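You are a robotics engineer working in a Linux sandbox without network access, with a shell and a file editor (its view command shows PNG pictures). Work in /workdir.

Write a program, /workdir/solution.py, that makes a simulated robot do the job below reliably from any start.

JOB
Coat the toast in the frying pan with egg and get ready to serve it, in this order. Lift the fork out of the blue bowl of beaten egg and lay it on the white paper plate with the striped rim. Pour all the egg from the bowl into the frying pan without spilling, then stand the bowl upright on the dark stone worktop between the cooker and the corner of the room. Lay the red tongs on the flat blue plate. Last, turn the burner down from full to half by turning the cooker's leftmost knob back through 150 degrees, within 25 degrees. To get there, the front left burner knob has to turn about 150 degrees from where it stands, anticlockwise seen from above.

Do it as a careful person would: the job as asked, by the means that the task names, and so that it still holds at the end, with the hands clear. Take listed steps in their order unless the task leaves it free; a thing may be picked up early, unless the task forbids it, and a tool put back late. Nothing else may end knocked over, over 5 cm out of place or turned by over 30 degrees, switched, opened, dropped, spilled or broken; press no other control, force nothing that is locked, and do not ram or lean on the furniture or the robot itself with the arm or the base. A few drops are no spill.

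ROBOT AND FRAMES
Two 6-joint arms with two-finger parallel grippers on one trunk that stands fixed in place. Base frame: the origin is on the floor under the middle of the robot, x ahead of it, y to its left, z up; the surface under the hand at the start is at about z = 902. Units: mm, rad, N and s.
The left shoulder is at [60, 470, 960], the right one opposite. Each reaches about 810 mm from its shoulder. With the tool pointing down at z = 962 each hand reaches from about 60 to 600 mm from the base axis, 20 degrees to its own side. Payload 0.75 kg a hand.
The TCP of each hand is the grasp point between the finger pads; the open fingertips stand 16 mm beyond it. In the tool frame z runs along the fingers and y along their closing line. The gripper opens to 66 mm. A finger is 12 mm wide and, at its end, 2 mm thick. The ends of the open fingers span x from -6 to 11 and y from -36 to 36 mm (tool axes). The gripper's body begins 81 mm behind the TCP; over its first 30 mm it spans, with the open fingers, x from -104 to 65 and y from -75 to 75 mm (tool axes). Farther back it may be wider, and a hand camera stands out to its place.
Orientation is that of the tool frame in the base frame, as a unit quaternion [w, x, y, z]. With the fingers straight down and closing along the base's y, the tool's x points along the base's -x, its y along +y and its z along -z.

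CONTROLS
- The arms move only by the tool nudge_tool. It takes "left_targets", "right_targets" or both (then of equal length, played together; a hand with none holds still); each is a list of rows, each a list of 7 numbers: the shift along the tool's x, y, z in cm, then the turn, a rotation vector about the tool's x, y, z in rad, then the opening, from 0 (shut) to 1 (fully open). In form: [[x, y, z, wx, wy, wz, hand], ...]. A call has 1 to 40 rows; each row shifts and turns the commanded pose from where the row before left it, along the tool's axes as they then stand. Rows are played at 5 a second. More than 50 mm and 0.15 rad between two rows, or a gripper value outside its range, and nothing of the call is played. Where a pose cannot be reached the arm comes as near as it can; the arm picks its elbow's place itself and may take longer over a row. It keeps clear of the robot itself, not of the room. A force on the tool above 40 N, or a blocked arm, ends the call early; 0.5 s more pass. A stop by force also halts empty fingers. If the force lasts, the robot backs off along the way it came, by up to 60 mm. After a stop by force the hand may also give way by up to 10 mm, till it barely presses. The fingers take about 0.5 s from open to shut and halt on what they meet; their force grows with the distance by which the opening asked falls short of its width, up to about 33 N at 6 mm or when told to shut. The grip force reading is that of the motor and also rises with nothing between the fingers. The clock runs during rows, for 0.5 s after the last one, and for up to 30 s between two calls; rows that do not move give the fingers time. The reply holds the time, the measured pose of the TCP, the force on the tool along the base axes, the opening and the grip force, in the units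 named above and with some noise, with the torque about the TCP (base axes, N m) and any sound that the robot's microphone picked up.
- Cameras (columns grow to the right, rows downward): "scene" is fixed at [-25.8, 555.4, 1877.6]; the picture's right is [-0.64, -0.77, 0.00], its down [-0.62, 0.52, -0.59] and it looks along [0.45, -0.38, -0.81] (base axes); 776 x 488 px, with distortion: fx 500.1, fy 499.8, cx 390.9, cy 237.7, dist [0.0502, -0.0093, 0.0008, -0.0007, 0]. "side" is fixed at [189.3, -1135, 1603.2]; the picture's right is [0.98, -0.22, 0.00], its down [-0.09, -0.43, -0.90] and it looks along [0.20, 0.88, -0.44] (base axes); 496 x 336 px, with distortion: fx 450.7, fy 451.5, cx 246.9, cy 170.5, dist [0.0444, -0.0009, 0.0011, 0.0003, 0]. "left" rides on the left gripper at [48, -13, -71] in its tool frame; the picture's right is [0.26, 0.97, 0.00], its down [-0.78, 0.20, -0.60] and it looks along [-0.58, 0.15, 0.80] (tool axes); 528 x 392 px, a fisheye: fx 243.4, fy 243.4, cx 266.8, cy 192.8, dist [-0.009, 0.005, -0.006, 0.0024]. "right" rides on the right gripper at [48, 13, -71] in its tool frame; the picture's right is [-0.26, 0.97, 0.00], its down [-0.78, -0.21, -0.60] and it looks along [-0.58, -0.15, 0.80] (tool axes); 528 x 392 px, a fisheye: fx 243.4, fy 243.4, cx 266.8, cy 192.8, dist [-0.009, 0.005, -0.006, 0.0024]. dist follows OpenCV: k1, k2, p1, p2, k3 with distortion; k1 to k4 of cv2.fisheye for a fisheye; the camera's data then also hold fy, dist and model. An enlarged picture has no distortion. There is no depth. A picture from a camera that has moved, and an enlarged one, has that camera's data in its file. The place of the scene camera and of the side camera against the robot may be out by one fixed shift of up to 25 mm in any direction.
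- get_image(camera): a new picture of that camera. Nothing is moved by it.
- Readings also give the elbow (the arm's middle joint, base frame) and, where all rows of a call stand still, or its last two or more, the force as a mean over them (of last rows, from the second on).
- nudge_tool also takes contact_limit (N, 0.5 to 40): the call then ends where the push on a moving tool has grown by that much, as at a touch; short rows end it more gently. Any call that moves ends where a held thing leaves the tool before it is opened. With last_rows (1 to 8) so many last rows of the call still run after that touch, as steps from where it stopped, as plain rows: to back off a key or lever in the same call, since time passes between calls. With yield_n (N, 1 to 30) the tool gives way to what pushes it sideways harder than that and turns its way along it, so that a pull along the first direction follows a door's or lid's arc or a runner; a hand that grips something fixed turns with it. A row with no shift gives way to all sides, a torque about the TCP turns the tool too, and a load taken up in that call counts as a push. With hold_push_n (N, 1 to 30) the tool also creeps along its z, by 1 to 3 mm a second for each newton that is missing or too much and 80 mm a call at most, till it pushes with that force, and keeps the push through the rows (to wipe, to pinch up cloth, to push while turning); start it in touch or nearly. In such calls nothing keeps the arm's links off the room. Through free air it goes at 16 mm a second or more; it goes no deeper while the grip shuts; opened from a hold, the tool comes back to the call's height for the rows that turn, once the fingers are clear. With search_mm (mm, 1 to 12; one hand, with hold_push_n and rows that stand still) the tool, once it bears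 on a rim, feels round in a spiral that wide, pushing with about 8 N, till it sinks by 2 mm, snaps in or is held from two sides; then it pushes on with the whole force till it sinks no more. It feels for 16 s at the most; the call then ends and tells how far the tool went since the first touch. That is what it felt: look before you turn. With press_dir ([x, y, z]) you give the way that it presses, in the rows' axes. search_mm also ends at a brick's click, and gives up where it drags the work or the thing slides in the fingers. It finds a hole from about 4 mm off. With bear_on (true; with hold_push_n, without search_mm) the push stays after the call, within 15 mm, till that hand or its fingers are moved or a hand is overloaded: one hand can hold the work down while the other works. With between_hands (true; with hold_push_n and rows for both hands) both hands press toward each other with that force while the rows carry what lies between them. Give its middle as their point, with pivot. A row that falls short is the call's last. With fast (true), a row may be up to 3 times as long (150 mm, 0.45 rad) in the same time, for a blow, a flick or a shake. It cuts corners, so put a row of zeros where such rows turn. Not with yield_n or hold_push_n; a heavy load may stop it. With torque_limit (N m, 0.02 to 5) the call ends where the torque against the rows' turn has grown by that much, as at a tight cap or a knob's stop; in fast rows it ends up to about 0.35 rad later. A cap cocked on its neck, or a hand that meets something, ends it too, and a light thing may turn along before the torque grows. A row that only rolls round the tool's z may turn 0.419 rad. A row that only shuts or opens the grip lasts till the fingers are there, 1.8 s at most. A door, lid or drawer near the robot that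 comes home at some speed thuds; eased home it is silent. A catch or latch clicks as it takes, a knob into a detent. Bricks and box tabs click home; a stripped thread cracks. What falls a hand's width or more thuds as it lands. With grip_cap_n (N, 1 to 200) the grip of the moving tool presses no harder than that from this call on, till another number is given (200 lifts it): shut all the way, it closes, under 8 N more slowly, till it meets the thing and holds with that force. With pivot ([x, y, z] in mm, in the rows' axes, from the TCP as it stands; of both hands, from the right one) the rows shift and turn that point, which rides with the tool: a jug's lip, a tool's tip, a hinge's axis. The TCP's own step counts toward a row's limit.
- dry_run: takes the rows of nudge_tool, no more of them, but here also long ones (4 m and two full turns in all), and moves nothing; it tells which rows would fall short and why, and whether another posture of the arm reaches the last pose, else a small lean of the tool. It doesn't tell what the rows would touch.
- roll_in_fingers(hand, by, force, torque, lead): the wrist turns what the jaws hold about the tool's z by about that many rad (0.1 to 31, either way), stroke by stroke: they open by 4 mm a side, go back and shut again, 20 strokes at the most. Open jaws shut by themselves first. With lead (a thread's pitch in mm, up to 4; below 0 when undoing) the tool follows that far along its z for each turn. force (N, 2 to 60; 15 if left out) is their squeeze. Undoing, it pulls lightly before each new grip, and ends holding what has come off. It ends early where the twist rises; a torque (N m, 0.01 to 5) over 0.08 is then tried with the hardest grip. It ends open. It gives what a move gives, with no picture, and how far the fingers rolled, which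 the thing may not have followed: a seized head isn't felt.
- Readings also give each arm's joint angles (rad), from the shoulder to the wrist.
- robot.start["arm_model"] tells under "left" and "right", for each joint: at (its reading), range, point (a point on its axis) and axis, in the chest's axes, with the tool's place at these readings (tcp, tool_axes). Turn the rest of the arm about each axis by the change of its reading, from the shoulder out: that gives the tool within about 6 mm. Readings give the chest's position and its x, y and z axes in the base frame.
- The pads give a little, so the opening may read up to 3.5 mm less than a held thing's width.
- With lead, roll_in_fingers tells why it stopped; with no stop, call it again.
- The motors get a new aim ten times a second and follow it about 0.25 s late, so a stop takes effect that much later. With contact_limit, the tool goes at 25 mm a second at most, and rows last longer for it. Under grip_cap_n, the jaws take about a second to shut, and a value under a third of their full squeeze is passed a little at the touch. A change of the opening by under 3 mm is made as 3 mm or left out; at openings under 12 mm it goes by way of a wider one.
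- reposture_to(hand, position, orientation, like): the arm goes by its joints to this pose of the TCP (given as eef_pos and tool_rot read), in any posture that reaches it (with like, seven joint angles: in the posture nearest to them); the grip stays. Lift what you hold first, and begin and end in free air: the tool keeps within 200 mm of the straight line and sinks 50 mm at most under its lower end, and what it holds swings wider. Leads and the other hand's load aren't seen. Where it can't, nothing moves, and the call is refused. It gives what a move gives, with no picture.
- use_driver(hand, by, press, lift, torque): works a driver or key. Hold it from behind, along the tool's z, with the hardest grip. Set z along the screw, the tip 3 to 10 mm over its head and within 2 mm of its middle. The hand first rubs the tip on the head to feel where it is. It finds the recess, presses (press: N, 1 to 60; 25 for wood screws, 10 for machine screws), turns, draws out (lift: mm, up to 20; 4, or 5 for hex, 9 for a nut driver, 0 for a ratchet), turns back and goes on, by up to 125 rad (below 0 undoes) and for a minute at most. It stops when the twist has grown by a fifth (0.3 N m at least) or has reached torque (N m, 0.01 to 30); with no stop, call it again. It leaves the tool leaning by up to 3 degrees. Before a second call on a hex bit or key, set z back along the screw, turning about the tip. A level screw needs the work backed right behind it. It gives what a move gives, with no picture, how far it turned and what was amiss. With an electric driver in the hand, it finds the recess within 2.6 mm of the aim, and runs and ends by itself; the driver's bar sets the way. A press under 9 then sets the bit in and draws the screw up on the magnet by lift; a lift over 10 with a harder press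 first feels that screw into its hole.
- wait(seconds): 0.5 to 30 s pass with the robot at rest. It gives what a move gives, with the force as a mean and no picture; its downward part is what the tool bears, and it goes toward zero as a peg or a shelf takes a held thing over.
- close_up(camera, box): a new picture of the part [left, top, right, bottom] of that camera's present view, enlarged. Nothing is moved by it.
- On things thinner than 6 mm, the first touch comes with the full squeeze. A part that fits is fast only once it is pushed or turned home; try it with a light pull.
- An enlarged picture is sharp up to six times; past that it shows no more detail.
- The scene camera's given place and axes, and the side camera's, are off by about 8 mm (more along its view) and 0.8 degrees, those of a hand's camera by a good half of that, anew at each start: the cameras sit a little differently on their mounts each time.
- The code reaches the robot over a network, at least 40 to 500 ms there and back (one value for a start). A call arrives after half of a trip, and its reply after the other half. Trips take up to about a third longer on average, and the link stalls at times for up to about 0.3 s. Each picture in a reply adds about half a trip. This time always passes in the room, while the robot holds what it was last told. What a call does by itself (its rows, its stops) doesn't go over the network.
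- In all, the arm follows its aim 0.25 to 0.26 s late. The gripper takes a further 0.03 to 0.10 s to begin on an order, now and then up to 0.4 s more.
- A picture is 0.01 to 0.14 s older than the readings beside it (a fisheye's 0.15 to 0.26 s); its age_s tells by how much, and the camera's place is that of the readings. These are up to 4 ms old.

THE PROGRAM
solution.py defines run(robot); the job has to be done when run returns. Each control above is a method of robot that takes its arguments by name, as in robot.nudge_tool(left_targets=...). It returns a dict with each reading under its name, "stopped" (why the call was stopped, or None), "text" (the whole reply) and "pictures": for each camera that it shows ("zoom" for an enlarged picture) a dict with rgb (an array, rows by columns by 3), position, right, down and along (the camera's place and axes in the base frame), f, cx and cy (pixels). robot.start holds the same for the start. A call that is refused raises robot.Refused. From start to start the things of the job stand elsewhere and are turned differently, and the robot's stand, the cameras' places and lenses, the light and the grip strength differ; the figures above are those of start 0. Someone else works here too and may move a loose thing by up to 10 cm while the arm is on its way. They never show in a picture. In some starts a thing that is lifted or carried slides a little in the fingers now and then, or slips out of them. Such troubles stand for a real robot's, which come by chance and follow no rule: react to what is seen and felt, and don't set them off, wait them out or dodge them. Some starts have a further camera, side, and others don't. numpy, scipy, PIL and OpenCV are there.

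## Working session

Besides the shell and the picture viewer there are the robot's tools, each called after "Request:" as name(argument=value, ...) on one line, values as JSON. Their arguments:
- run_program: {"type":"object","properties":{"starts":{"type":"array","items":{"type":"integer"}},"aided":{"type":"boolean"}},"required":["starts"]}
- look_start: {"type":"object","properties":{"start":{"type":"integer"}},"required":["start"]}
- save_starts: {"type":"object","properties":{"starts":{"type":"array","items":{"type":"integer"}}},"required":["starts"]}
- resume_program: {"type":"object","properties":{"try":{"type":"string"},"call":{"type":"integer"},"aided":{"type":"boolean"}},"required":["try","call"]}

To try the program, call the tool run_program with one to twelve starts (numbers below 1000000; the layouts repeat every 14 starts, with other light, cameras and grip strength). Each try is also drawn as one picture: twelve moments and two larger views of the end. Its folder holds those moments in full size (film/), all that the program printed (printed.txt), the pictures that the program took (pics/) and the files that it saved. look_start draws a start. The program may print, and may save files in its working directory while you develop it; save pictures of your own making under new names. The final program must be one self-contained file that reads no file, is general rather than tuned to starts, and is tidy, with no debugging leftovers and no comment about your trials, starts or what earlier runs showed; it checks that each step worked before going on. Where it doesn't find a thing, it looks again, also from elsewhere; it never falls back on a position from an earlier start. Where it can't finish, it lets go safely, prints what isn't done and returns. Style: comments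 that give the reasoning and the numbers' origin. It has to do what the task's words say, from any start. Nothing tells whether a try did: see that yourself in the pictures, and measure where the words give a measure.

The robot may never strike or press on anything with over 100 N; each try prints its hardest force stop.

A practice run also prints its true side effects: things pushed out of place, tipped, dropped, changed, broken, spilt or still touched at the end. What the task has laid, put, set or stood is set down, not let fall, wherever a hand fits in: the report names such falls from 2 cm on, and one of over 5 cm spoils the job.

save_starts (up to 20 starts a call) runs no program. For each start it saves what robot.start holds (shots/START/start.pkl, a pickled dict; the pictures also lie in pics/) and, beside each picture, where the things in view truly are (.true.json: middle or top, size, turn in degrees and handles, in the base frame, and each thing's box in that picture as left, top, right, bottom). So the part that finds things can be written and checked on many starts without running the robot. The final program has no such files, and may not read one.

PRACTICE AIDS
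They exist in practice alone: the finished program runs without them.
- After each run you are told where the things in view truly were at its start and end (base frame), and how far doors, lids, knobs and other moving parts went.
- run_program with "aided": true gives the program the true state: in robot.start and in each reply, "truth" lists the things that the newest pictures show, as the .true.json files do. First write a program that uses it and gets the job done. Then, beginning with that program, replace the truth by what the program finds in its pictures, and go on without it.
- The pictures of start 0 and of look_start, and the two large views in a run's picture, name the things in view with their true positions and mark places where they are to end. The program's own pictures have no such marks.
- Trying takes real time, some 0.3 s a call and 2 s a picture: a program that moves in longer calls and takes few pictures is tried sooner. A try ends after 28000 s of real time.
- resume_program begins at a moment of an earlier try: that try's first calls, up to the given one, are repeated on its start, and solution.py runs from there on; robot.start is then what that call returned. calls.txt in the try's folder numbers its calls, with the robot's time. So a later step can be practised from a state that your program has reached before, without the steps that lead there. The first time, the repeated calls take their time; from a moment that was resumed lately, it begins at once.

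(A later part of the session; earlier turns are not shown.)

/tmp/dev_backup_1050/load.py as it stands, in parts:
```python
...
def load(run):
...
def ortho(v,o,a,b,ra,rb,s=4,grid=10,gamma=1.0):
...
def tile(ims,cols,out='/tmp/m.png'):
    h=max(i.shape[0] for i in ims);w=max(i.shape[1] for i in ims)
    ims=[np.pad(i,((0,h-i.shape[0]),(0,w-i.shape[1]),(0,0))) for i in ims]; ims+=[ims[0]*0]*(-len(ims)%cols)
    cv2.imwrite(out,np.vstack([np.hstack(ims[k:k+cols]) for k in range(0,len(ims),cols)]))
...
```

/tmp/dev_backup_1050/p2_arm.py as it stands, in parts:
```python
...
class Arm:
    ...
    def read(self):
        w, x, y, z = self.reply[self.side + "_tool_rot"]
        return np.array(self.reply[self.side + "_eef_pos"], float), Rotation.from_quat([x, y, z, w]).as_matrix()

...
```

Request:
run_program(starts=[0,1,2,4,5,6,7,8], aided=true)

```text
start 0: the program ran to its end; ended at 195 s after 98 calls; force stops 0; side effects: none; picture: runs/013_start0/film.png
truly, at the start (base frame, mm): salad fork middle [514.0, 307.0, 930.0], turned -175.0 degrees; paper plate middle [516.0, 536.0, 923.0], turned -8.0 degrees; plastic bowl middle [513.0, 308.0, 943.0], turned 175.0 degrees; frying pan middle [525.0, 45.0, 955.0], turned -179.0 degrees; corner worktop top [700.0, 460.0, 914.0], turned -90.0 degrees; tongs middle [465.0, -235.0, 929.0], turned -90.0 degrees; side plate middle [622.0, -250.0, 924.0], turned 94.0 degrees; front left burner knob middle [350.0, 102.0, 901.0], turned to 300.0 degrees (shut 0.0, open 300.0); front right burner knob middle [350.0, -482.0, 901.0], turned to 0.0 degrees (shut 0.0, open 300.0); rear right burner knob middle [350.0, -393.0, 901.0], turned to 0.0 degrees (shut 0.0, open 300.0); oven dial middle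 [339.0, -285.0, 899.0], turned to 0.0 degrees (shut 0.0, open 280.0); butter pat middle [487.0, 521.0, 921.0]; rear left burner knob middle [350.0, 13.0, 901.0], turned to 0.0 degrees (shut 0.0, open 300.0)
truly, at the end (base frame, mm): salad fork middle [518.0, 536.0, 940.0], turned 149.0 degrees; paper plate middle [516.0, 536.0, 923.0], turned -8.0 degrees; plastic bowl middle [513.0, 308.0, 943.0], turned 175.0 degrees; frying pan middle [525.0, 45.0, 955.0], turned -179.0 degrees; corner worktop top [700.0, 460.0, 914.0], turned -90.0 degrees; tongs middle [465.0, -235.0, 929.0], turned -90.0 degrees; side plate middle [622.0, -250.0, 924.0], turned 94.0 degrees; front left burner knob middle [350.0, 102.0, 901.0], turned to 300.0 degrees (shut 0.0, open 300.0); rear right burner knob middle [350.0, -393.0, 901.0], turned to 0.0 degrees (shut 0.0, open 300.0); oven dial middle [339.0, -285.0, 899.0], turned to 0.0 degrees (shut 0.0, open 280.0); front right burner knob middle [350.0, -482.0, 901.0], turned to 0.0 degrees (shut 0.0, open 300.0); butter pat middle [487.0, 521.0, 921.0]; coffee maker switch middle [366.0, 738.0, 1126.0], slid to 0.0 (shut 0.0, open 16.0); coffee maker lid middle [364.0, 794.0, 1143.0], turned to -0.0 degrees (shut 0.0, open 95.0); rear left burner knob middle [350.0, 13.0, 901.0], turned to 0.0 degrees (shut 0.0, open 300.0)
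truly, parts that move: front left burner knob turns from 0 (shut) to 300 (open) degrees: 300 at the start, 300 to 300 on the way, 300 at the end; front right burner knob turns from 0 (shut) to 300 (open) degrees: 0 at the start, 0 to 0 on the way, 0 at the end; rear right burner knob turns from 0 (shut) to 300 (open) degrees: 0 at the start, 0 to 0 on the way, 0 at the end; oven dial turns from 0 (shut) to 280 (open) degrees: 0 at the start, 0 to 0 on the way, 0 at the end; rear left burner knob turns from 0 (shut) to 300 (open) degrees: 0 at the start, 0 to 0 on the way, 0 at the end; pan cabinet drawer slides from 0 (shut) to 392 (open) mm: 0 at the start, 0 to 0 on the way, 0 at the end; coffee maker switch slides from 0 (shut) to 16 (open) mm: 0 at the start, 0 to 0 on the way, 0 at the end; coffee maker lid turns from 0 (shut) to 95 (open) degrees: -0 at the start, -0 to -0 on the way, -0 at the end
Stopped while laying the fork on the paper plate: the fork is not to be seen.
Not done: laying the fork on the paper plate; pouring the egg into the pan; standing the bowl on the worktop; laying the tongs on the blue plate; turning the burner down

start 1: the program ran to its end; ended at 278 s after 132 calls; force stops 0; side effects: none; picture: runs/013_start1/film.png
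truly, at the start (base frame, mm): salad fork middle [514.0, 267.0, 930.0], turned -6.0 degrees; paper plate middle [555.0, 573.0, 923.0], turned 144.0 degrees; plastic bowl middle [515.0, 266.0, 943.0], turned -16.0 degrees; frying pan middle [466.0, 25.0, 955.0], turned 155.0 degrees; corner worktop top [650.0, 410.0, 914.0], turned -90.0 degrees; tongs middle [415.0, -285.0, 929.0], turned -90.0 degrees; side plate middle [570.0, -270.0, 924.0], turned -90.0 degrees; front left burner knob middle [300.0, 52.0, 901.0], turned to 300.0 degrees (shut 0.0, open 300.0); rear right burner knob middle [300.0, -443.0, 901.0], turned to 0.0 degrees (shut 0.0, open 300.0); front right burner knob middle [300.0, -532.0, 901.0], turned to 0.0 degrees (shut 0.0, open 300.0); oven dial middle [289.0, -335.0, 899.0], turned to 0.0 degrees (shut 0.0, open 280.0); rear left burner knob middle [300.0, -37.0, 901.0], turned to 0.0 degrees (shut 0.0, open 300.0)
truly, at the end (base frame, mm): salad fork middle [557.0, 584.0, 936.0], turned 75.0 degrees; paper plate middle [555.0, 573.0, 923.0], turned 144.0 degrees; plastic bowl middle [535.0, 278.0, 943.0], turned -25.0 degrees; frying pan middle [466.0, 25.0, 955.0], turned 155.0 degrees; corner worktop top [650.0, 410.0, 914.0], turned -90.0 degrees; tongs middle [579.0, -258.0, 946.0], turned -29.0 degrees; side plate middle [570.0, -270.0, 924.0], turned -90.0 degrees; front left burner knob middle [300.0, 52.0, 901.0], turned to 147.9 degrees (shut 0.0, open 300.0); oven dial middle [289.0, -335.0, 899.0], turned to 0.0 degrees (shut 0.0, open 280.0); rear right burner knob middle [300.0, -443.0, 901.0], turned to 0.0 degrees (shut 0.0, open 300.0); front right burner knob middle [300.0, -532.0, 901.0], turned to 0.0 degrees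 (shut 0.0, open 300.0); coffee maker lid middle [314.0, 744.0, 1143.0], turned to -0.0 degrees (shut 0.0, open 95.0); steel carafe middle [326.0, 734.0, 980.0], turned -32.0 degrees; butter pat middle [587.0, 573.0, 921.0]; rear left burner knob middle [300.0, -37.0, 901.0], turned to 0.0 degrees (shut 0.0, open 300.0); coffee maker middle [306.0, 785.0, 1026.0], turned 10.0 degrees
truly, parts that move: front left burner knob turns from 0 (shut) to 300 (open) degrees: 300 at the start, 147.9 to 300 on the way, 147.9 at the end; rear right burner knob turns from 0 (shut) to 300 (open) degrees: 0 at the start, 0 to 0 on the way, 0 at the end; front right burner knob turns from 0 (shut) to 300 (open) degrees: 0 at the start, 0 to 0 on the way, 0 at the end; oven dial turns from 0 (shut) to 280 (open) degrees: 0 at the start, 0 to 0 on the way, 0 at the end; rear left burner knob turns from 0 (shut) to 300 (open) degrees: 0 at the start, 0 to 0 on the way, 0 at the end; coffee maker lid turns from 0 (shut) to 95 (open) degrees: -0 at the start, -0 to -0 on the way, -0 at the end; coffee maker switch slides from 0 (shut) to 16 (open) mm: 0 at the start, 0 to 0 on the way, 0 at the end; right browning dial turns from 0 (shut) to 250 (open) degrees: 100 at the start, 100 to 100 on the way, 100 at the end

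start 2: the program ran to its end; ended at 215 s after 99 calls; force stops 0; side effects: none; picture: runs/013_start2/film.png
truly, at the start (base frame, mm): salad fork middle [514.0, 267.0, 930.0], turned -6.0 degrees; paper plate middle [459.0, 484.0, 923.0], turned -175.0 degrees; plastic bowl middle [515.0, 266.0, 943.0], turned -16.0 degrees; frying pan middle [466.0, 25.0, 955.0], turned 155.0 degrees; corner worktop top [650.0, 410.0, 914.0], turned -90.0 degrees; tongs middle [415.0, -285.0, 929.0], turned -90.0 degrees; side plate middle [581.0, -330.0, 924.0], turned -9.0 degrees; front left burner knob middle [300.0, 52.0, 901.0], turned to 300.0 degrees (shut 0.0, open 300.0); rear right burner knob middle [300.0, -443.0, 901.0], turned to 0.0 degrees (shut 0.0, open 300.0); front right burner knob middle [300.0, -532.0, 901.0], turned to 0.0 degrees (shut 0.0, open 300.0); oven dial middle [289.0, -335.0, 899.0], turned to 0.0 degrees (shut 0.0, open 280.0); rear left burner knob middle [300.0, -37.0, 901.0], turned to 0.0 degrees (shut 0.0, open 300.0); buttered toast middle [539.0, -8.0, 926.0]
truly, at the end (base frame, mm): salad fork middle [465.0, 483.0, 939.0], turned -29.0 degrees; paper plate middle [459.0, 484.0, 923.0], turned -175.0 degrees; plastic bowl middle [515.0, 266.0, 943.0], turned -16.0 degrees; frying pan middle [466.0, 25.0, 955.0], turned 155.0 degrees; corner worktop top [650.0, 410.0, 914.0], turned -90.0 degrees; tongs middle [415.0, -285.0, 929.0], turned -90.0 degrees; side plate middle [581.0, -330.0, 924.0], turned -9.0 degrees; front left burner knob middle [300.0, 52.0, 901.0], turned to 300.0 degrees (shut 0.0, open 300.0); oven dial middle [289.0, -335.0, 899.0], turned to 0.0 degrees (shut 0.0, open 280.0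); rear right burner knob middle [300.0, -443.0, 901.0], turned to 0.0 degrees (shut 0.0, open 300.0); front right burner knob middle [300.0, -532.0, 901.0], turned to 0.0 degrees (shut 0.0, open 300.0); butter pat middle [484.0, 505.0, 921.0]; coffee maker lid middle [314.0, 744.0, 1143.0], turned to -0.0 degrees (shut 0.0, open 95.0); steel carafe middle [326.0, 734.0, 980.0], turned -32.0 degrees; rear left burner knob middle [300.0, -37.0, 901.0], turned to 0.0 degrees (shut 0.0, open 300.0); coffee maker middle [306.0, 785.0, 1026.0], turned 10.0 degrees
truly, parts that move: front left burner knob turns from 0 (shut) to 300 (open) degrees: 300 at the start, 300 to 300 on the way, 300 at the end; rear right burner knob turns from 0 (shut) to 300 (open) degrees: 0 at the start, 0 to 0 on the way, 0 at the end; front right burner knob turns from 0 (shut) to 300 (open) degrees: 0 at the start, 0 to 0 on the way, 0 at the end; oven dial turns from 0 (shut) to 280 (open) degrees: 0 at the start, 0 to 0 on the way, 0 at the end; rear left burner knob turns from 0 (shut) to 300 (open) degrees: 0 at the start, 0 to 0 on the way, 0 at the end; coffee maker lid turns from 0 (shut) to 95 (open) degrees: -0 at the start, -0 to -0 on the way, -0 at the end; right browning dial turns from 0 (shut) to 250 (open) degrees: 100 at the start, 100 to 100 on the way, 100 at the end; coffee maker switch slides from 0 (shut) to 16 (open) mm: 0 at the start, 0 to 0 on the way, 0 at the end
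Stopped while laying the fork on the paper plate: the fork is not to be seen.
Not done: laying the fork on the paper plate; pouring the egg into the pan; standing the bowl on the worktop; laying the tongs on the blue plate; turning the burner down

start 4: the program ran to its end; ended at 266 s after 136 calls; force stops 0; side effects: none; picture: runs/013_start4/film.png
truly, at the start (base frame, mm): salad fork middle [564.0, 267.0, 930.0], turned -6.0 degrees; paper plate middle [584.0, 514.0, 923.0], turned 0.0 degrees; plastic bowl middle [565.0, 266.0, 943.0], turned -16.0 degrees; frying pan middle [516.0, 25.0, 955.0], turned 155.0 degrees; corner worktop top [700.0, 410.0, 914.0], turned -90.0 degrees; tongs middle [465.0, -285.0, 929.0], turned -90.0 degrees; side plate middle [618.0, -324.0, 924.0], turned -95.0 degrees; front left burner knob middle [350.0, 52.0, 901.0], turned to 300.0 degrees (shut 0.0, open 300.0); rear right burner knob middle [350.0, -443.0, 901.0], turned to 0.0 degrees (shut 0.0, open 300.0); front right burner knob middle [350.0, -532.0, 901.0], turned to 0.0 degrees (shut 0.0, open 300.0); oven dial middle [339.0, -335.0, 899.0], turned to 0.0 degrees (shut 0.0, open 280.0); rear left burner knob middle [350.0, -37.0, 901.0], turned to 0.0 degrees (shut 0.0, open 300.0)
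truly, at the end (base frame, mm): salad fork middle [588.0, 522.0, 940.0], turned -16.0 degrees; paper plate middle [585.0, 514.0, 923.0], turned 0.0 degrees; plastic bowl middle [582.0, 291.0, 943.0], turned -24.0 degrees; frying pan middle [516.0, 25.0, 955.0], turned 155.0 degrees; corner worktop top [700.0, 410.0, 914.0], turned -90.0 degrees; tongs middle [628.0, -313.0, 946.0], turned -29.0 degrees; side plate middle [618.0, -324.0, 924.0], turned -95.0 degrees; front left burner knob middle [350.0, 52.0, 901.0], turned to 150.2 degrees (shut 0.0, open 300.0); oven dial middle [339.0, -335.0, 899.0], turned to 0.0 degrees (shut 0.0, open 280.0); rear right burner knob middle [350.0, -443.0, 901.0], turned to 0.0 degrees (shut 0.0, open 300.0); front right burner knob middle [350.0, -532.0, 901.0], turned to 0.0 degrees (shut 0.0, open 300.0); coffee maker switch middle [366.0, 688.0, 1126.0], slid to 0.0 (shut 0.0, open 16.0); butter pat middle [558.0, 496.0, 921.0]; coffee maker lid middle [364.0, 744.0, 1143.0], turned to -0.0 degrees (shut 0.0, open 95.0); steel carafe middle [376.0, 734.0, 980.0], turned -32.0 degrees; rear left burner knob middle [350.0, -37.0, 901.0], turned to 0.0 degrees (shut 0.0, open 300.0)
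truly, parts that move: front left burner knob turns from 0 (shut) to 300 (open) degrees: 300 at the start, 150.2 to 300 on the way, 150.2 at the end; rear right burner knob turns from 0 (shut) to 300 (open) degrees: 0 at the start, 0 to 0 on the way, 0 at the end; front right burner knob turns from 0 (shut) to 300 (open) degrees: 0 at the start, 0 to 0 on the way, 0 at the end; oven dial turns from 0 (shut) to 280 (open) degrees: 0 at the start, 0 to 0 on the way, 0 at the end; rear left burner knob turns from 0 (shut) to 300 (open) degrees: 0 at the start, 0 to 0 on the way, 0 at the end; pan cabinet drawer slides from 0 (shut) to 392 (open) mm: 0 at the start, 0 to 0 on the way, 0 at the end; coffee maker switch slides from 0 (shut) to 16 (open) mm: 0 at the start, 0 to 0 on the way, 0 at the end; coffee maker lid turns from 0 (shut) to 95 (open) degrees: -0 at the start, -0 to -0 on the way, -0 at the end

start 5: the program ran to its end; ended at 329 s after 141 calls; force stops 0; side effects: none; picture: runs/013_start5/film.png
truly, at the start (base frame, mm): salad fork middle [564.0, 267.0, 930.0], turned -6.0 degrees; paper plate middle [533.0, 519.0, 923.0], turned 72.0 degrees; plastic bowl middle [565.0, 266.0, 943.0], turned -16.0 degrees; frying pan middle [516.0, 25.0, 955.0], turned 155.0 degrees; corner worktop top [700.0, 410.0, 914.0], turned -90.0 degrees; tongs middle [465.0, -285.0, 929.0], turned -90.0 degrees; side plate middle [620.0, -270.0, 924.0], turned -90.0 degrees; front left burner knob middle [350.0, 52.0, 901.0], turned to 300.0 degrees (shut 0.0, open 300.0); rear right burner knob middle [350.0, -443.0, 901.0], turned to 0.0 degrees (shut 0.0, open 300.0); front right burner knob middle [350.0, -532.0, 901.0], turned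 to 0.0 degrees (shut 0.0, open 300.0); oven dial middle [339.0, -335.0, 899.0], turned to 0.0 degrees (shut 0.0, open 280.0); rear left burner knob middle [350.0, -37.0, 901.0], turned to 0.0 degrees (shut 0.0, open 300.0)
truly, at the end (base frame, mm): salad fork middle [536.0, 519.0, 940.0], turned -15.0 degrees; paper plate middle [534.0, 519.0, 923.0], turned 72.0 degrees; plastic bowl middle [569.0, 285.0, 943.0], turned -30.0 degrees; frying pan middle [516.0, 25.0, 955.0], turned 155.0 degrees; corner worktop top [700.0, 410.0, 914.0], turned -90.0 degrees; tongs middle [629.0, -255.0, 946.0], turned -16.0 degrees; side plate middle [621.0, -270.0, 924.0], turned -90.0 degrees; front left burner knob middle [350.0, 52.0, 901.0], turned to 150.6 degrees (shut 0.0, open 300.0); oven dial middle [339.0, -335.0, 899.0], turned to 0.0 degrees (shut 0.0, open 280.0); rear right burner knob middle [350.0, -443.0, 901.0], turned to 0.0 degrees (shut 0.0, open 300.0); front right burner knob middle [350.0, -532.0, 901.0], turned to 0.0 degrees (shut 0.0, open 300.0); butter pat middle [543.0, 488.0, 921.0]; coffee maker lid middle [364.0, 744.0, 1143.0], turned to -0.0 degrees (shut 0.0, open 95.0); steel carafe middle [376.0, 734.0, 980.0], turned -32.0 degrees; rear left burner knob middle [350.0, -37.0, 901.0], turned to 0.0 degrees (shut 0.0, open 300.0); coffee maker middle [356.0, 785.0, 1026.0], turned 10.0 degrees
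truly, parts that move: front left burner knob turns from 0 (shut) to 300 (open) degrees: 300 at the start, 150.6 to 300 on the way, 150.6 at the end; rear right burner knob turns from 0 (shut) to 300 (open) degrees: 0 at the start, 0 to 0 on the way, 0 at the end; front right burner knob turns from 0 (shut) to 300 (open) degrees: 0 at the start, 0 to 0 on the way, 0 at the end; oven dial turns from 0 (shut) to 280 (open) degrees: 0 at the start, 0 to 0 on the way, 0 at the end; rear left burner knob turns from 0 (shut) to 300 (open) degrees: 0 at the start, 0 to 0 on the way, 0 at the end; coffee maker switch slides from 0 (shut) to 16 (open) mm: 0 at the start, 0 to 0 on the way, 0 at the end; coffee maker lid turns from 0 (shut) to 95 (open) degrees: -0 at the start, -0 to -0 on the way, -0 at the end; pan cabinet drawer slides from 0 (shut) to 392 (open) mm: 0 at the start, 0 to 0 on the way, 0 at the end

start 6: the program ran to its end; ended at 281 s after 138 calls; force stops 0; side effects: spilled 203 ml or g; spilled 7 ml, which were soaked up; something was spilt; picture: runs/013_start6/film.png
truly, at the start (base frame, mm): salad fork middle [514.0, 267.0, 930.0], turned -6.0 degrees; paper plate middle [549.0, 593.0, 923.0], turned 30.0 degrees; plastic bowl middle [515.0, 266.0, 943.0], turned -16.0 degrees; frying pan middle [466.0, 25.0, 955.0], turned 155.0 degrees; corner worktop top [650.0, 410.0, 914.0], turned -90.0 degrees; tongs middle [415.0, -285.0, 929.0], turned -90.0 degrees; side plate middle [570.0, -270.0, 924.0], turned -90.0 degrees; front left burner knob middle [300.0, 52.0, 901.0], turned to 300.0 degrees (shut 0.0, open 300.0); rear right burner knob middle [300.0, -443.0, 901.0], turned to 0.0 degrees (shut 0.0, open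 300.0); front right burner knob middle [300.0, -532.0, 901.0], turned to 0.0 degrees (shut 0.0, open 300.0); oven dial middle [289.0, -335.0, 899.0], turned to 0.0 degrees (shut 0.0, open 280.0); rear left burner knob middle [300.0, -37.0, 901.0], turned to 0.0 degrees (shut 0.0, open 300.0)
truly, at the end (base frame, mm): salad fork middle [553.0, 593.0, 939.0], turned -1.0 degrees; paper plate middle [549.0, 593.0, 923.0], turned 29.0 degrees; plastic bowl middle [535.0, 274.0, 943.0], turned -55.0 degrees; frying pan middle [466.0, 25.0, 955.0], turned 155.0 degrees; corner worktop top [650.0, 410.0, 914.0], turned -90.0 degrees; tongs middle [581.0, -259.0, 946.0], turned -31.0 degrees; side plate middle [570.0, -270.0, 924.0], turned -90.0 degrees; front left burner knob middle [300.0, 52.0, 901.0], turned to 147.7 degrees (shut 0.0, open 300.0); oven dial middle [289.0, -335.0, 899.0], turned to 0.0 degrees (shut 0.0, open 280.0); rear right burner knob middle [300.0, -443.0, 901.0], turned to 0.0 degrees (shut 0.0, open 300.0); front right burner knob middle [300.0, -532.0, 901.0], turned to 0.0 degrees (shut 0.0, open 300.0); coffee maker lid middle [314.0, 744.0, 1143.0], turned to -0.0 degrees (shut 0.0, open 95.0); butter pat middle [535.0, 564.0, 921.0]; steel carafe middle [326.0, 734.0, 980.0], turned -32.0 degrees; rear left burner knob middle [300.0, -37.0, 901.0], turned to 0.0 degrees (shut 0.0, open 300.0); coffee maker middle [306.0, 785.0, 1026.0], turned 10.0 degrees
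truly, parts that move: front left burner knob turns from 0 (shut) to 300 (open) degrees: 300 at the start, 147.7 to 300 on the way, 147.7 at the end; rear right burner knob turns from 0 (shut) to 300 (open) degrees: 0 at the start, 0 to 0 on the way, 0 at the end; front right burner knob turns from 0 (shut) to 300 (open) degrees: 0 at the start, 0 to 0 on the way, 0 at the end; oven dial turns from 0 (shut) to 280 (open) degrees: 0 at the start, 0 to 0 on the way, 0 at the end; rear left burner knob turns from 0 (shut) to 300 (open) degrees: 0 at the start, 0 to 0 on the way, 0 at the end; coffee maker lid turns from 0 (shut) to 95 (open) degrees: -0 at the start, -0 to -0 on the way, -0 at the end; coffee maker switch slides from 0 (shut) to 16 (open) mm: 0 at the start, 0 to 0 on the way, 0 at the end; right browning dial turns from 0 (shut) to 250 (open) degrees: 100 at the start, 100 to 100 on the way, 100 at the end

start 7: the program ran to its end; ended at 289 s after 141 calls; force stops 0; side effects: none; picture: runs/013_start7/film.png
truly, at the start (base frame, mm): salad fork middle [564.0, 267.0, 930.0], turned -6.0 degrees; paper plate middle [525.0, 502.0, 923.0], turned -70.0 degrees; plastic bowl middle [565.0, 266.0, 943.0], turned -16.0 degrees; frying pan middle [516.0, 25.0, 955.0], turned 155.0 degrees; corner worktop top [700.0, 410.0, 914.0], turned -90.0 degrees; tongs middle [465.0, -285.0, 929.0], turned -90.0 degrees; side plate middle [629.0, -314.0, 924.0], turned -103.0 degrees; front left burner knob middle [350.0, 52.0, 901.0], turned to 300.0 degrees (shut 0.0, open 300.0); rear right burner knob middle [350.0, -443.0, 901.0], turned to 0.0 degrees (shut 0.0, open 300.0); front right burner knob middle [350.0, -532.0,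 901.0], turned to 0.0 degrees (shut 0.0, open 300.0); oven dial middle [339.0, -335.0, 899.0], turned to 0.0 degrees (shut 0.0, open 280.0); rear left burner knob middle [350.0, -37.0, 901.0], turned to 0.0 degrees (shut 0.0, open 300.0)
truly, at the end (base frame, mm): salad fork middle [553.0, 516.0, 932.0], turned 24.0 degrees; paper plate middle [525.0, 502.0, 923.0], turned -70.0 degrees; plastic bowl middle [580.0, 280.0, 943.0], turned -27.0 degrees; frying pan middle [516.0, 25.0, 955.0], turned 155.0 degrees; corner worktop top [700.0, 410.0, 914.0], turned -90.0 degrees; tongs middle [622.0, -303.0, 946.0], turned 44.0 degrees; side plate middle [629.0, -314.0, 924.0], turned -103.0 degrees; front left burner knob middle [350.0, 52.0, 901.0], turned to 146.9 degrees (shut 0.0, open 300.0); oven dial middle [339.0, -335.0, 899.0], turned to 0.0 degrees (shut 0.0, open 280.0); rear right burner knob middle [350.0, -443.0, 901.0], turned to 0.0 degrees (shut 0.0, open 300.0); front right burner knob middle [350.0, -532.0, 901.0], turned to 0.0 degrees (shut 0.0, open 300.0); coffee maker switch middle [366.0, 688.0, 1126.0], slid to 0.0 (shut 0.0, open 16.0); butter pat middle [500.0, 521.0, 921.0]; coffee maker lid middle [364.0, 744.0, 1143.0], turned to -0.0 degrees (shut 0.0, open 95.0); steel carafe middle [376.0, 734.0, 980.0], turned -32.0 degrees; rear left burner knob middle [350.0, -37.0, 901.0], turned to 0.0 degrees (shut 0.0, open 300.0)
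truly, parts that move: front left burner knob turns from 0 (shut) to 300 (open) degrees: 300 at the start, 146.9 to 300 on the way, 146.9 at the end; rear right burner knob turns from 0 (shut) to 300 (open) degrees: 0 at the start, 0 to 0 on the way, 0 at the end; front right burner knob turns from 0 (shut) to 300 (open) degrees: 0 at the start, 0 to 0 on the way, 0 at the end; oven dial turns from 0 (shut) to 280 (open) degrees: 0 at the start, 0 to 0 on the way, 0 at the end; rear left burner knob turns from 0 (shut) to 300 (open) degrees: 0 at the start, 0 to 0 on the way, 0 at the end; pan cabinet drawer slides from 0 (shut) to 392 (open) mm: 0 at the start, 0 to 0 on the way, 0 at the end; coffee maker switch slides from 0 (shut) to 16 (open) mm: 0 at the start, 0 to 0 on the way, 0 at the end; coffee maker lid turns from 0 (shut) to 95 (open) degrees: -0 at the start, -0 to -0 on the way, -0 at the end

start 8: the program ran to its end; ended at 146 s after 76 calls; force stops 0; side effects: none; picture: runs/013_start8/film.png
truly, at the start (base frame, mm): salad fork middle [564.0, 317.0, 930.0], turned -6.0 degrees; paper plate middle [612.0, 586.0, 923.0], turned -14.0 degrees; plastic bowl middle [565.0, 316.0, 943.0], turned -16.0 degrees; frying pan middle [516.0, 75.0, 955.0], turned 155.0 degrees; corner worktop top [700.0, 460.0, 914.0], turned -90.0 degrees; tongs middle [465.0, -235.0, 929.0], turned -90.0 degrees; side plate middle [620.0, -220.0, 924.0], turned -90.0 degrees; front left burner knob middle [350.0, 102.0, 901.0], turned to 300.0 degrees (shut 0.0, open 300.0); front right burner knob middle [350.0, -482.0, 901.0], turned to 0.0 degrees (shut 0.0, open 300.0); rear right burner knob middle [350.0, -393.0, 901.0], turned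 to 0.0 degrees (shut 0.0, open 300.0); oven dial middle [339.0, -285.0, 899.0], turned to 0.0 degrees (shut 0.0, open 280.0); rear left burner knob middle [350.0, 13.0, 901.0], turned to 0.0 degrees (shut 0.0, open 300.0)
truly, at the end (base frame, mm): salad fork middle [654.0, 569.0, 928.0], turned -30.0 degrees; paper plate middle [612.0, 586.0, 923.0], turned -14.0 degrees; plastic bowl middle [565.0, 316.0, 943.0], turned -16.0 degrees; frying pan middle [516.0, 75.0, 955.0], turned 155.0 degrees; corner worktop top [700.0, 460.0, 914.0], turned -90.0 degrees; tongs middle [465.0, -235.0, 929.0], turned -90.0 degrees; side plate middle [620.0, -220.0, 924.0], turned -90.0 degrees; front left burner knob middle [350.0, 102.0, 901.0], turned to 300.0 degrees (shut 0.0, open 300.0); rear right burner knob middle [350.0, -393.0, 901.0], turned to 0.0 degrees (shut 0.0, open 300.0); oven dial middle [339.0, -285.0, 899.0], turned to 0.0 degrees (shut 0.0, open 280.0); front right burner knob middle [350.0, -482.0, 901.0], turned to 0.0 degrees (shut 0.0, open 300.0); coffee maker switch middle [366.0, 738.0, 1126.0], slid to 0.0 (shut 0.0, open 16.0); butter pat middle [582.0, 575.0, 921.0]; coffee maker lid middle [364.0, 794.0, 1143.0], turned to -0.0 degrees (shut 0.0, open 95.0); rear left burner knob middle [350.0, 13.0, 901.0], turned to 0.0 degrees (shut 0.0, open 300.0)
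truly, parts that move: front left burner knob turns from 0 (shut) to 300 (open) degrees: 300 at the start, 300 to 300 on the way, 300 at the end; front right burner knob turns from 0 (shut) to 300 (open) degrees: 0 at the start, 0 to 0 on the way, 0 at the end; rear right burner knob turns from 0 (shut) to 300 (open) degrees: 0 at the start, 0 to 0 on the way, 0 at the end; oven dial turns from 0 (shut) to 280 (open) degrees: 0 at the start, 0 to 0 on the way, 0 at the end; rear left burner knob turns from 0 (shut) to 300 (open) degrees: 0 at the start, 0 to 0 on the way, 0 at the end; pan cabinet drawer slides from 0 (shut) to 392 (open) mm: 0 at the start, 0 to 0 on the way, 0 at the end; coffee maker switch slides from 0 (shut) to 16 (open) mm: 0 at the start, 0 to 0 on the way, 0 at the end; coffee maker lid turns from 0 (shut) to 95 (open) degrees: -0 at the start, -0 to -0 on the way, -0 at the end
Stopped while laying the fork on the paper plate: the fork is not to be seen.
Not done: laying the fork on the paper plate; pouring the egg into the pan; standing the bowl on the worktop; laying the tongs on the blue plate; turning the burner down
```

```bash
cd /workdir; awk '/STEP pouring/,/STEP laying the tongs/' runs/013_start6/trace.txt | cut -c1-220
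```

```text
  > STEP pouring the egg into the pan
   t=128.9 wall=350 l n=21  p=[ 466.   93. 1121.] off=[0.1 4.2 3.2] rot=[ 0.2 -0.4  0.7] m=46 F=[-15.  13. -10.] w=66.0 g=0.1 
   view 29 left wall=354
  > pan (([549.1, -10.2, 969.1]), score=0.002)
   t=132.7 wall=358 r n=15  p=[ 480. -216. 1166.] off=[-1.9 -1.7 -4.8] rot=[-0.6  0.4 -0.3] m=59 F=[-15.  -6.  -9.] w=66.0 g=0.1 
   view 30 right wall=361
  > right sees pan (([535.2,  -9.6, 967.3]), score=0.001)
   t=135.6 wall=365 l n=10  p=[ 504.  283. 1090.] off=[ 0.9 -3.8 -1.3] rot=[-0.4 -0.1 -0.3] m=40 F=[-21.   9. -12.] w=66.0 g=0.0 
   view 31 left wall=367
  > bowl (([518.9, 265.1, 973.7]), score=0.002, ears=2.862)
  > rim grip 29.319 119.999 [ 87.   -7.7 -12. ]
   t=142.8 wall=378 l n=23  p=[ 479.  345. 1048.] off=[-2.8  0.2  6. ] rot=[-0.6 -0.9 -0.1] m=138 F=[14. -9.  2.] w=66.0 g=0.0 
   view 32 left wall=381
  > bowl now [514.9 269.1 973.5]
   t=144.5 wall=384 l n=5  p=[483. 345. 998.] off=[0.5 0.7 1. ] rot=[-0.5 -0.2  0.1] m=114 F=[ 0. -2.  6.] w=36.0 g=0.0 
   view 33 left wall=387
  > bowl now [514.9 269.1 973.5]
   t=146.3 wall=389 l n=5  p=[482. 344. 962.] off=[-0.5  0.   0.1] rot=[-0.2 -0.2  0. ] m=98 F=[ 1. -0.  7.] w=36.0 g=0.0 
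   t=147.7 wall=398 l n=3  p=[481. 344. 961.] off=[-0.7 -0.4 -0.4] rot=[ 0.2 -0.1 -0.4] m=98 F=[ 1. -2.  7.] w=3.6 g=33.1 
   t=149.1 wall=404 l n=4  p=[482. 346. 979.] off=[ 0.1  1.5 -2.6] rot=[ 1.3  0.3 -0.6] m=109 F=[  3.  -1. -13.] w=3.3 g=33.3 
  > pour 10.519 (([-135.,  135.]), 0)
   t=154.4 wall=413 l n=22  p=[ 591.  190. 1029.] off=[ 0.6  2.2 -9.2] rot=[ 1.1  0.9 -0.2] m=86 F=[ 1. -0.  4.] w=3.6 g=33.0 
   t=155.4 wall=417 l n=2  p=[ 591.  189. 1030.] off=[ 0.4  0.9 -8.7] rot=[0.7 0.8 0.1] m=86 F=[16. -8. -3.] w=3.6 g=33.2 
   t=156.4 wall=419 l n=2  p=[ 591.  187. 1038.] off=[ 0.7 -1.6 -0.6] rot=[-0.2  0.2 -0.1] m=85 F=[  3.  -2. -11.] w=3.6 g=33.0 
   view 34 right wall=423
  > held bowl [ 6.  -7.6  3.8] -2.845 [-1.9  4.6 -0. ]
  > pan (([547.9, -11.4, 970.2]), score=0.001)
   t=158.0 wall=425 l n=4  p=[ 593.  186. 1042.] off=[-0.7  0.7 -1.2] rot=[0.1 0.3 0.4] m=82 F=[-18.  13. -10.] w=3.6 g=33.3 
   t=159.4 wall=428 l n=4  p=[ 596.  183. 1048.] off=[-1.   0.8  0.3] rot=[ 0.4  0.1 -0.2] m=78 F=[-17.  12.  -8.] w=3.6 g=32.7 
   t=160.8 wall=430 l n=4  p=[ 601.  179. 1052.] off=[ 0.6  0.1 -0.7] rot=[ 0.1 -0.3  0.1] m=74 F=[-18.  13.  -9.] w=3.6 g=32.7 
   t=162.0 wall=432 l n=3  p=[ 602.  176. 1056.] off=[-0.8 -0.2  0.5] rot=[-0.1  0.3 -0.1] m=70 F=[-19.  13. -10.] w=3.6 g=33.3 
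   t=163.3 wall=434 l n=3  p=[ 606.  173. 1059.] off=[ 0.2 -0.4  0.1] rot=[-0.2 -0.1 -0. ] m=68 F=[-19.  14. -10.] w=3.6 g=32.4 
   t=166.2 wall=441 l n=11  p=[ 606.  173. 1060.] off=[ 0.8 -0.8  0.6] rot=[ 0.1 -0.2  0. ] m=67 F=[-7.  6. -3.] w=3.6 g=33.0 
   view 35 right wall=443
   t=168.9 wall=447 l n=10  p=[ 590.  185. 1043.] off=[-1.5 -2.8  2.9] rot=[ 0.1 -0.3 -0.4] m=84 F=[ 23. -16.   1.] w=3.6 g=32.9 
   view 36 right wall=451
  > held bowl [ 6.8 -7.6  3. ] -3.698 [-2.6  4.7  0. ]
   view 37 left wall=459
  > egg nan 0.283
  > STEP standing the bowl on the worktop
  > stand [526.2 277.8 973.5] 75.0
   t=193.5 wall=624 l n=112  p=[ 557.  361. 1018.] off=[0.8 1.6 6.9] rot=[-1.1 -0.8  0.7] m=59 F=[18. -2.  0.] w=3.0 g=33.3 
   t=194.9 wall=637 l n=4  p=[556. 362. 981.] off=[0.2 2.  4.1] rot=[ 0.7 -0.7 -0.6] m=79 F=[2. 1. 6.] w=3.0 g=33.2 
   t=195.9 wall=642 l n=2  p=[556. 360. 976.] off=[-0.7 -0.1 -0.4] rot=[-0.  -0.   0.1] m=76 F=[1. 0. 5.] w=3.0 g=32.9 
   t=197.5 wall=650 l n=5  p=[559. 359. 961.] off=[ 2.4 -1.3  4.2] rot=[-0.4 -0.6  0.3] m=67 F=[-6.  2.  7.] w=3.0 g=33.0 
   t=198.7 wall=656 l n=2  p=[558. 358. 957.] off=[ 1.7 -1.4  0.7] rot=[-0.3 -0.2  0.4] m=66 F=[1. 0. 7.] w=36.0 g=0.0 
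   t=200.8 wall=664 l n=7  p=[ 555.  358. 1043.] off=[-1.  -1.3  1.3] rot=[-0.9 -0.   0.6] m=43 F=[ 3. -2. -9.] w=36.0 g=0.0 
   t=208.6 wall=686 l n=35  p=[ 510.  302. 1093.] off=[1.8 3.3 2.1] rot=[ 0.5 -0.5  1.4] m=38 F=[-15.   6.  -8.] w=66.0 g=0.0 
   view 38 left wall=698
  > bowl (([538.9, 273.5, 973. ]), score=0.002, ears=2.129)
  > STEP laying the tongs on the blue plate
```

View /workdir/runs/013_start6/film.png

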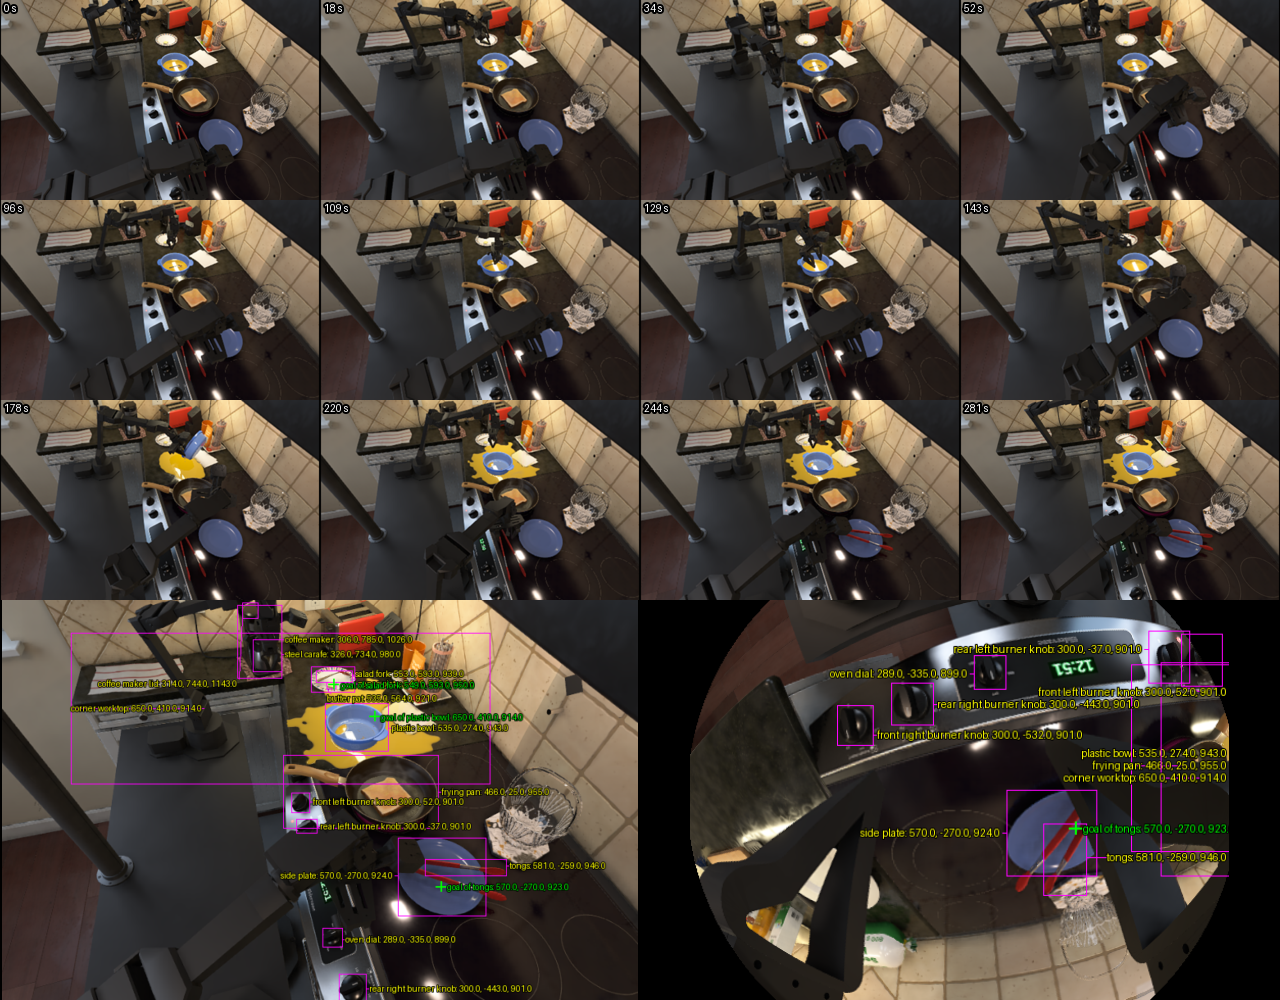

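```bash
cd /workdir; cat > /tmp/a.py <<'E'
exec(open('/workdir/dev/load.py').read())
V,d=load('013_start6')
print(np.degrees(d['ch']['left'].limits))
for m in d['moves']:
    if 140<m[10]<210 and m[0]=='left': print(m[10], np.degrees(m[2]))
E
python3 /tmp/a.py; for s in 0 2 8 7; do echo == $s; awk '/STEP laying the fork/,/STEP pouring/' runs/013_start$s/trace.txt | grep -E '^  >|view|n=3 ' | cut -c1-150 | sed 's/ wall=[0-9]*//' | tr '\n' ';' | sed 's/   view/ v/g; s/ left;//g' | fold -w 4000 | cut -c1-2500; echo; done
```

```text
[[-175.  175.]
 [-104.   70.]
 [   2.  178.]
 [-175.  175.]
 [-105.  126.]
 [-175.  175.]]
142.8 [  27.5   -5.4  108.4  -33.5   48.2 -100.2]
144.5 [ 27.1  -1.8 114.1 -38.4  41.4 -92.9]
146.3 [ 27.4   1.1 118.2 -44.5  36.7 -85.2]
147.7 [ 27.5   1.2 118.3 -44.6  36.7 -85.6]
149.1 [ 27.5  -0.1 116.  -41.7  39.9 -90.4]
154.4 [  30.6   22.7   73.4  -12.1   45.  -138.3]
155.4 [  30.7   22.6   73.4  -12.1   44.8 -137.8]
156.4 [  30.8   22.2   72.8  -11.6   44.7 -137.9]
158.0 [  31.5   22.7   71.7  -14.5   45.5 -136.4]
159.4 [  32.1   23.2   70.2  -16.7   46.2 -136.4]
160.8 [  32.8   24.1   68.7  -19.5   46.2 -134.9]
162.0 [  33.2   24.7   67.1  -20.1   47.3 -135.2]
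163.3 [  33.8   25.3   66.1  -22.2   47.3 -134.3]
166.2 [  33.9   25.5   65.7  -22.6   47.6 -134.2]
168.9 [  31.3   21.9   72.6  -12.7   44.9 -137.7]
193.5 [  4.8   6.1 100.5  31.4  36.2 158.2]
194.9 [  5.    8.5 104.5  34.2  31.1 152.3]
195.9 [  5.3   8.8 104.9  34.6  30.7 153.1]
197.5 [  5.3  10.4 106.3  38.3  27.7 149.4]
198.7 [  5.4  10.7 106.5  38.1  27.5 149.6]
200.8 [  5.3   5.   96.7  27.8  41.1 162.8]
208.6 [19.7 22.3 52.7  2.1 99.3 -1.3]
== 0
  > STEP laying the fork on the paper plate; v 23  > bowl (([515.8, 307.5, 971.5]), score=0.002, ears=3.071); v 24  > fork (([515.1, 306.5, 936.5]), score=0.904, yaw=3.246);  > grip [0. 0. 5.]; v 25  > in place (([514.1, 306.5, 936.5]), score=0.870, yaw=3.228) 0.870; v 26  > in place (([514.1, 306.5, 936.5]), score=0.855, yaw=3.228) 0.855;   t=105.4 l n=3  p=[514. 306. 936.] off=[-0.9 -0.4 -5.1] rot=[-0.   0.2  0. ] m=95 F=[11. -2. 10.] w=4.5 g=32.4 ;  > lay 3.774 150.0; v 27  > plate (([516.3, 536.3, 924.8]), score=0.002); v 28  > fork None; v 29  > fork None; v 30  > fork None; v 31  > fork None; v 32 v 33 v 34 v 35 v 36 v 37 v 38 v 39 v 40 v 41 v 42  > fork (([516.3, 533.2, 946.5]), score=0.529, yaw=5.497); v 43  > fork (([582.3, 499.2, 936.5]), score=0.515, yaw=2.687);

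== 2
  > STEP laying the fork on the paper plate; v 23  > bowl (([516.1, 265.5, 972.7]), score=0.002, ears=2.862); v 24  > fork (([513.5, 266.4, 937.7]), score=0.854, yaw=6.161);  > grip [0. 0. 5.]; v 25  > in place (([512.5, 266.4, 937.7]), score=0.835, yaw=6.178) 0.835; v 26  > in place (([512.5, 266.4, 937.7]), score=0.828, yaw=6.178) 0.828;   t=113.6 l n=3  p=[513. 266. 942.] off=[-0.2 -0.1 -0.7] rot=[-0.1 -0.1 -0.1] m=78 F=[ 2. -1.  8.] w=7.3 g=33.5 ;  > lay 5.063 -29.999; v 27  > plate (([460.6, 484. , 927.3]), score=0.002); v 28  > fork (([510.1, 370.9, 937.7]), score=0.501, yaw=3.752); v 29  > fork None; v 30  > fork None; v 31  > fork None; v 32 v 33 v 34 v 35 v 36 v 37 v 38 v 39 v 40 v 41 v 42  > fork (([466.7, 482.5, 947.7]), score=0.545, yaw=5.777); v 43  > fork None;

== 8
  > STEP laying the fork on the paper plate; v 23  > bowl (([567.1, 316.5, 973.8]), score=0.002, ears=2.862); v 24  > fork (([564.4, 317.5, 938.8]), score=0.879, yaw=6.178);  > grip [-1.   0.   4.9]; v 25  > in place (([563.4, 317.5, 938.8]), score=0.845, yaw=6.178) 0.845;   t=100.5 l n=3  p=[563. 317. 979.] off=[-0.1 -1.   0.2] rot=[ 0.2 -0.2  0.1] m=75 F=[25. -8.  3.] w=29.9 g=0.2 ; v 26  > in place (([562.4, 317.5, 938.8]), score=0.819, yaw=6.195) 0.819;   t=103.7 l n=3  p=[562. 316. 944.] off=[-0.9 -1.8  0.4] rot=[-0.1 -0.1 -0.2] m=89 F=[ 3. -2.  8.] w=7.1 g=32.7 ;  > lay 28.695 -29.999; v 27  > plate (([612.1, 587.3, 926.5]), score=0.001); v 28  > fork None; v 29  > fork (([557.5, 601.5, 948.8]), score=0.502, yaw=6.003); v 30  > fork (([637.2, 569.7, 948.8]), score=0.543, yaw=2.757); v 31  > fork (([555.2, 639.7, 938.8]), score=0.501, yaw=1.658); v 32  > fork None;

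== 7
  > STEP laying the fork on the paper plate; v 23  > bowl (([566.8, 267. , 973.9]), score=0.002, ears=2.897); v 24  > fork (([562.4, 268.6, 938.9]), score=0.815, yaw=6.178);  > grip [-1.   0.   4.9]; v 25  > in place (([562.4, 267.6, 938.9]), score=0.762, yaw=6.178) 0.762; v 26  > in place (([561.4, 267.6, 938.9]), score=0.735, yaw=6.195) 0.735;   t=119.1 l n=3  p=[561. 269. 940.] off=[ 0.   0.6 -3.7] rot=[-0.1  0.3 -0. ] m=72 F=[ 7. -4. -0.] w=6.1 g=33.3 ;  > lay 2.528 14.999; v 27  > plate (([525.3, 503.5, 926.3]), score=0.002); v 28  > fork (([545.9, 515.1, 948.9]), score=0.639, yaw=0.366);  > STEP pouring the egg into the pan;
```

```bash
cd /workdir; cat > /tmp/a.py <<'E'
exec(open('/workdir/dev/load.py').read())
ims=[]
for run,c,ids in (('013_start0',(516,536,945),(28,30)),('013_start2',(459,484,945),(28,30)),('013_start8',(612,586,940),(28,30)),('013_start7',(525,502,940),(27,28))):
    V,d=load(run)
    for i in ids:
        ims.append(ortho(V[i],c,[0,-1,0],[-1,0,0],(-120,120),(-120,120),s=1.3,grid=1000))
tile(ims,4)
E
python3 /tmp/a.py; for s in 8 7; do awk '/STEP laying the fork/,/view 28/' runs/013_start$s/trace.txt | tail -9 | cut -c1-150; done
```

```text
   t=108.8 wall=291 l n=16  p=[610. 586. 999.] off=[-0.5 -0.2 -4.2] rot=[-0.2  0.2 -0.2] m=54 F=[6. 1. 7.] w=7.1 g=32.6 
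   view 27 left wall=298
  > plate (([612.1, 587.3, 926.5]), score=0.001)
   t=110.4 wall=301 l n=4  p=[611. 586. 970.] off=[ 0.6 -0.8  1.2] rot=[-0.4  0.2 -0. ] m=65 F=[5. 1. 7.] w=7.1 g=32.9 
   t=112.1 wall=306 l n=6  p=[614. 586. 952.] off=[ 3.7 -0.8  3.8] rot=[-0.  -1.1 -0.3] m=73 F=[16.  4. 11.] w=7.1 g=33.3 
   t=114.1 wall=311 l n=2  p=[614. 586. 952.] off=[ 3.8 -0.9  4. ] rot=[ 0.1 -1.1 -0.3] m=73 F=[-2. -0. -1.] w=30.3 g=0.1 
   t=116.1 wall=316 l n=7  p=[ 611.  587. 1034.] off=[ 0.1 -0.   0.3] rot=[ 0.1 -0.4  0.4] m=41 F=[-26.  -6. -10.] w=30.3 g=0.0 
   t=119.3 wall=322 l n=10  p=[ 566.  591. 1038.] off=[-3.8 -0.2 -3.6] rot=[-0.1  1.  -0.3] m=57 F=[22.  5.  5.] w=66.0 g=0.2 
   view 28 left wall=325
  > plate (([525.3, 503.5, 926.3]), score=0.002)
   t=126.3 wall=334 l n=4  p=[522. 503. 964.] off=[-1.9  0.2 -4.9] rot=[-0.3  0.4 -0.4] m=132 F=[ 1. -0.  6.] w=6.1 g=32.4 
   t=127.4 wall=336 l n=2  p=[523. 505. 964.] off=[-1.   1.9 -5.2] rot=[0.1 0.2 0.5] m=132 F=[-1.  0.  5.] w=6.1 g=33.1 
   t=128.5 wall=338 l n=2  p=[522. 505. 968.] off=[-2.2  1.9 -0.3] rot=[-0.  -0.3  0.2] m=132 F=[10.  1. -3.] w=6.1 g=32.9 
   t=130.2 wall=340 l n=5  p=[524. 501. 951.] off=[ 0.2 -2.   2.3] rot=[-0.1 -0.4 -0.4] m=138 F=[2. 0. 6.] w=6.1 g=33.1 
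   t=131.9 wall=343 l n=2  p=[524. 501. 951.] off=[ 0.1 -2.   2. ] rot=[-0.1 -0.4 -0.4] m=138 F=[ 5. -0.  2.] w=30.0 g=0.1 
   t=134.1 wall=351 l n=7  p=[ 523.  503. 1036.] off=[-0.9  0.   2.1] rot=[-0.1 -0.3 -0. ] m=98 F=[ 2. -1. -8.] w=30.0 g=0.2 
   t=136.6 wall=358 l n=6  p=[ 511.  516. 1054.] off=[-0.7  0.   5.3] rot=[ 0.1 -0.3  0.6] m=61 F=[-19.  -3.  -8.] w=66.1 g=0.1 
   view 28 left wall=361
```

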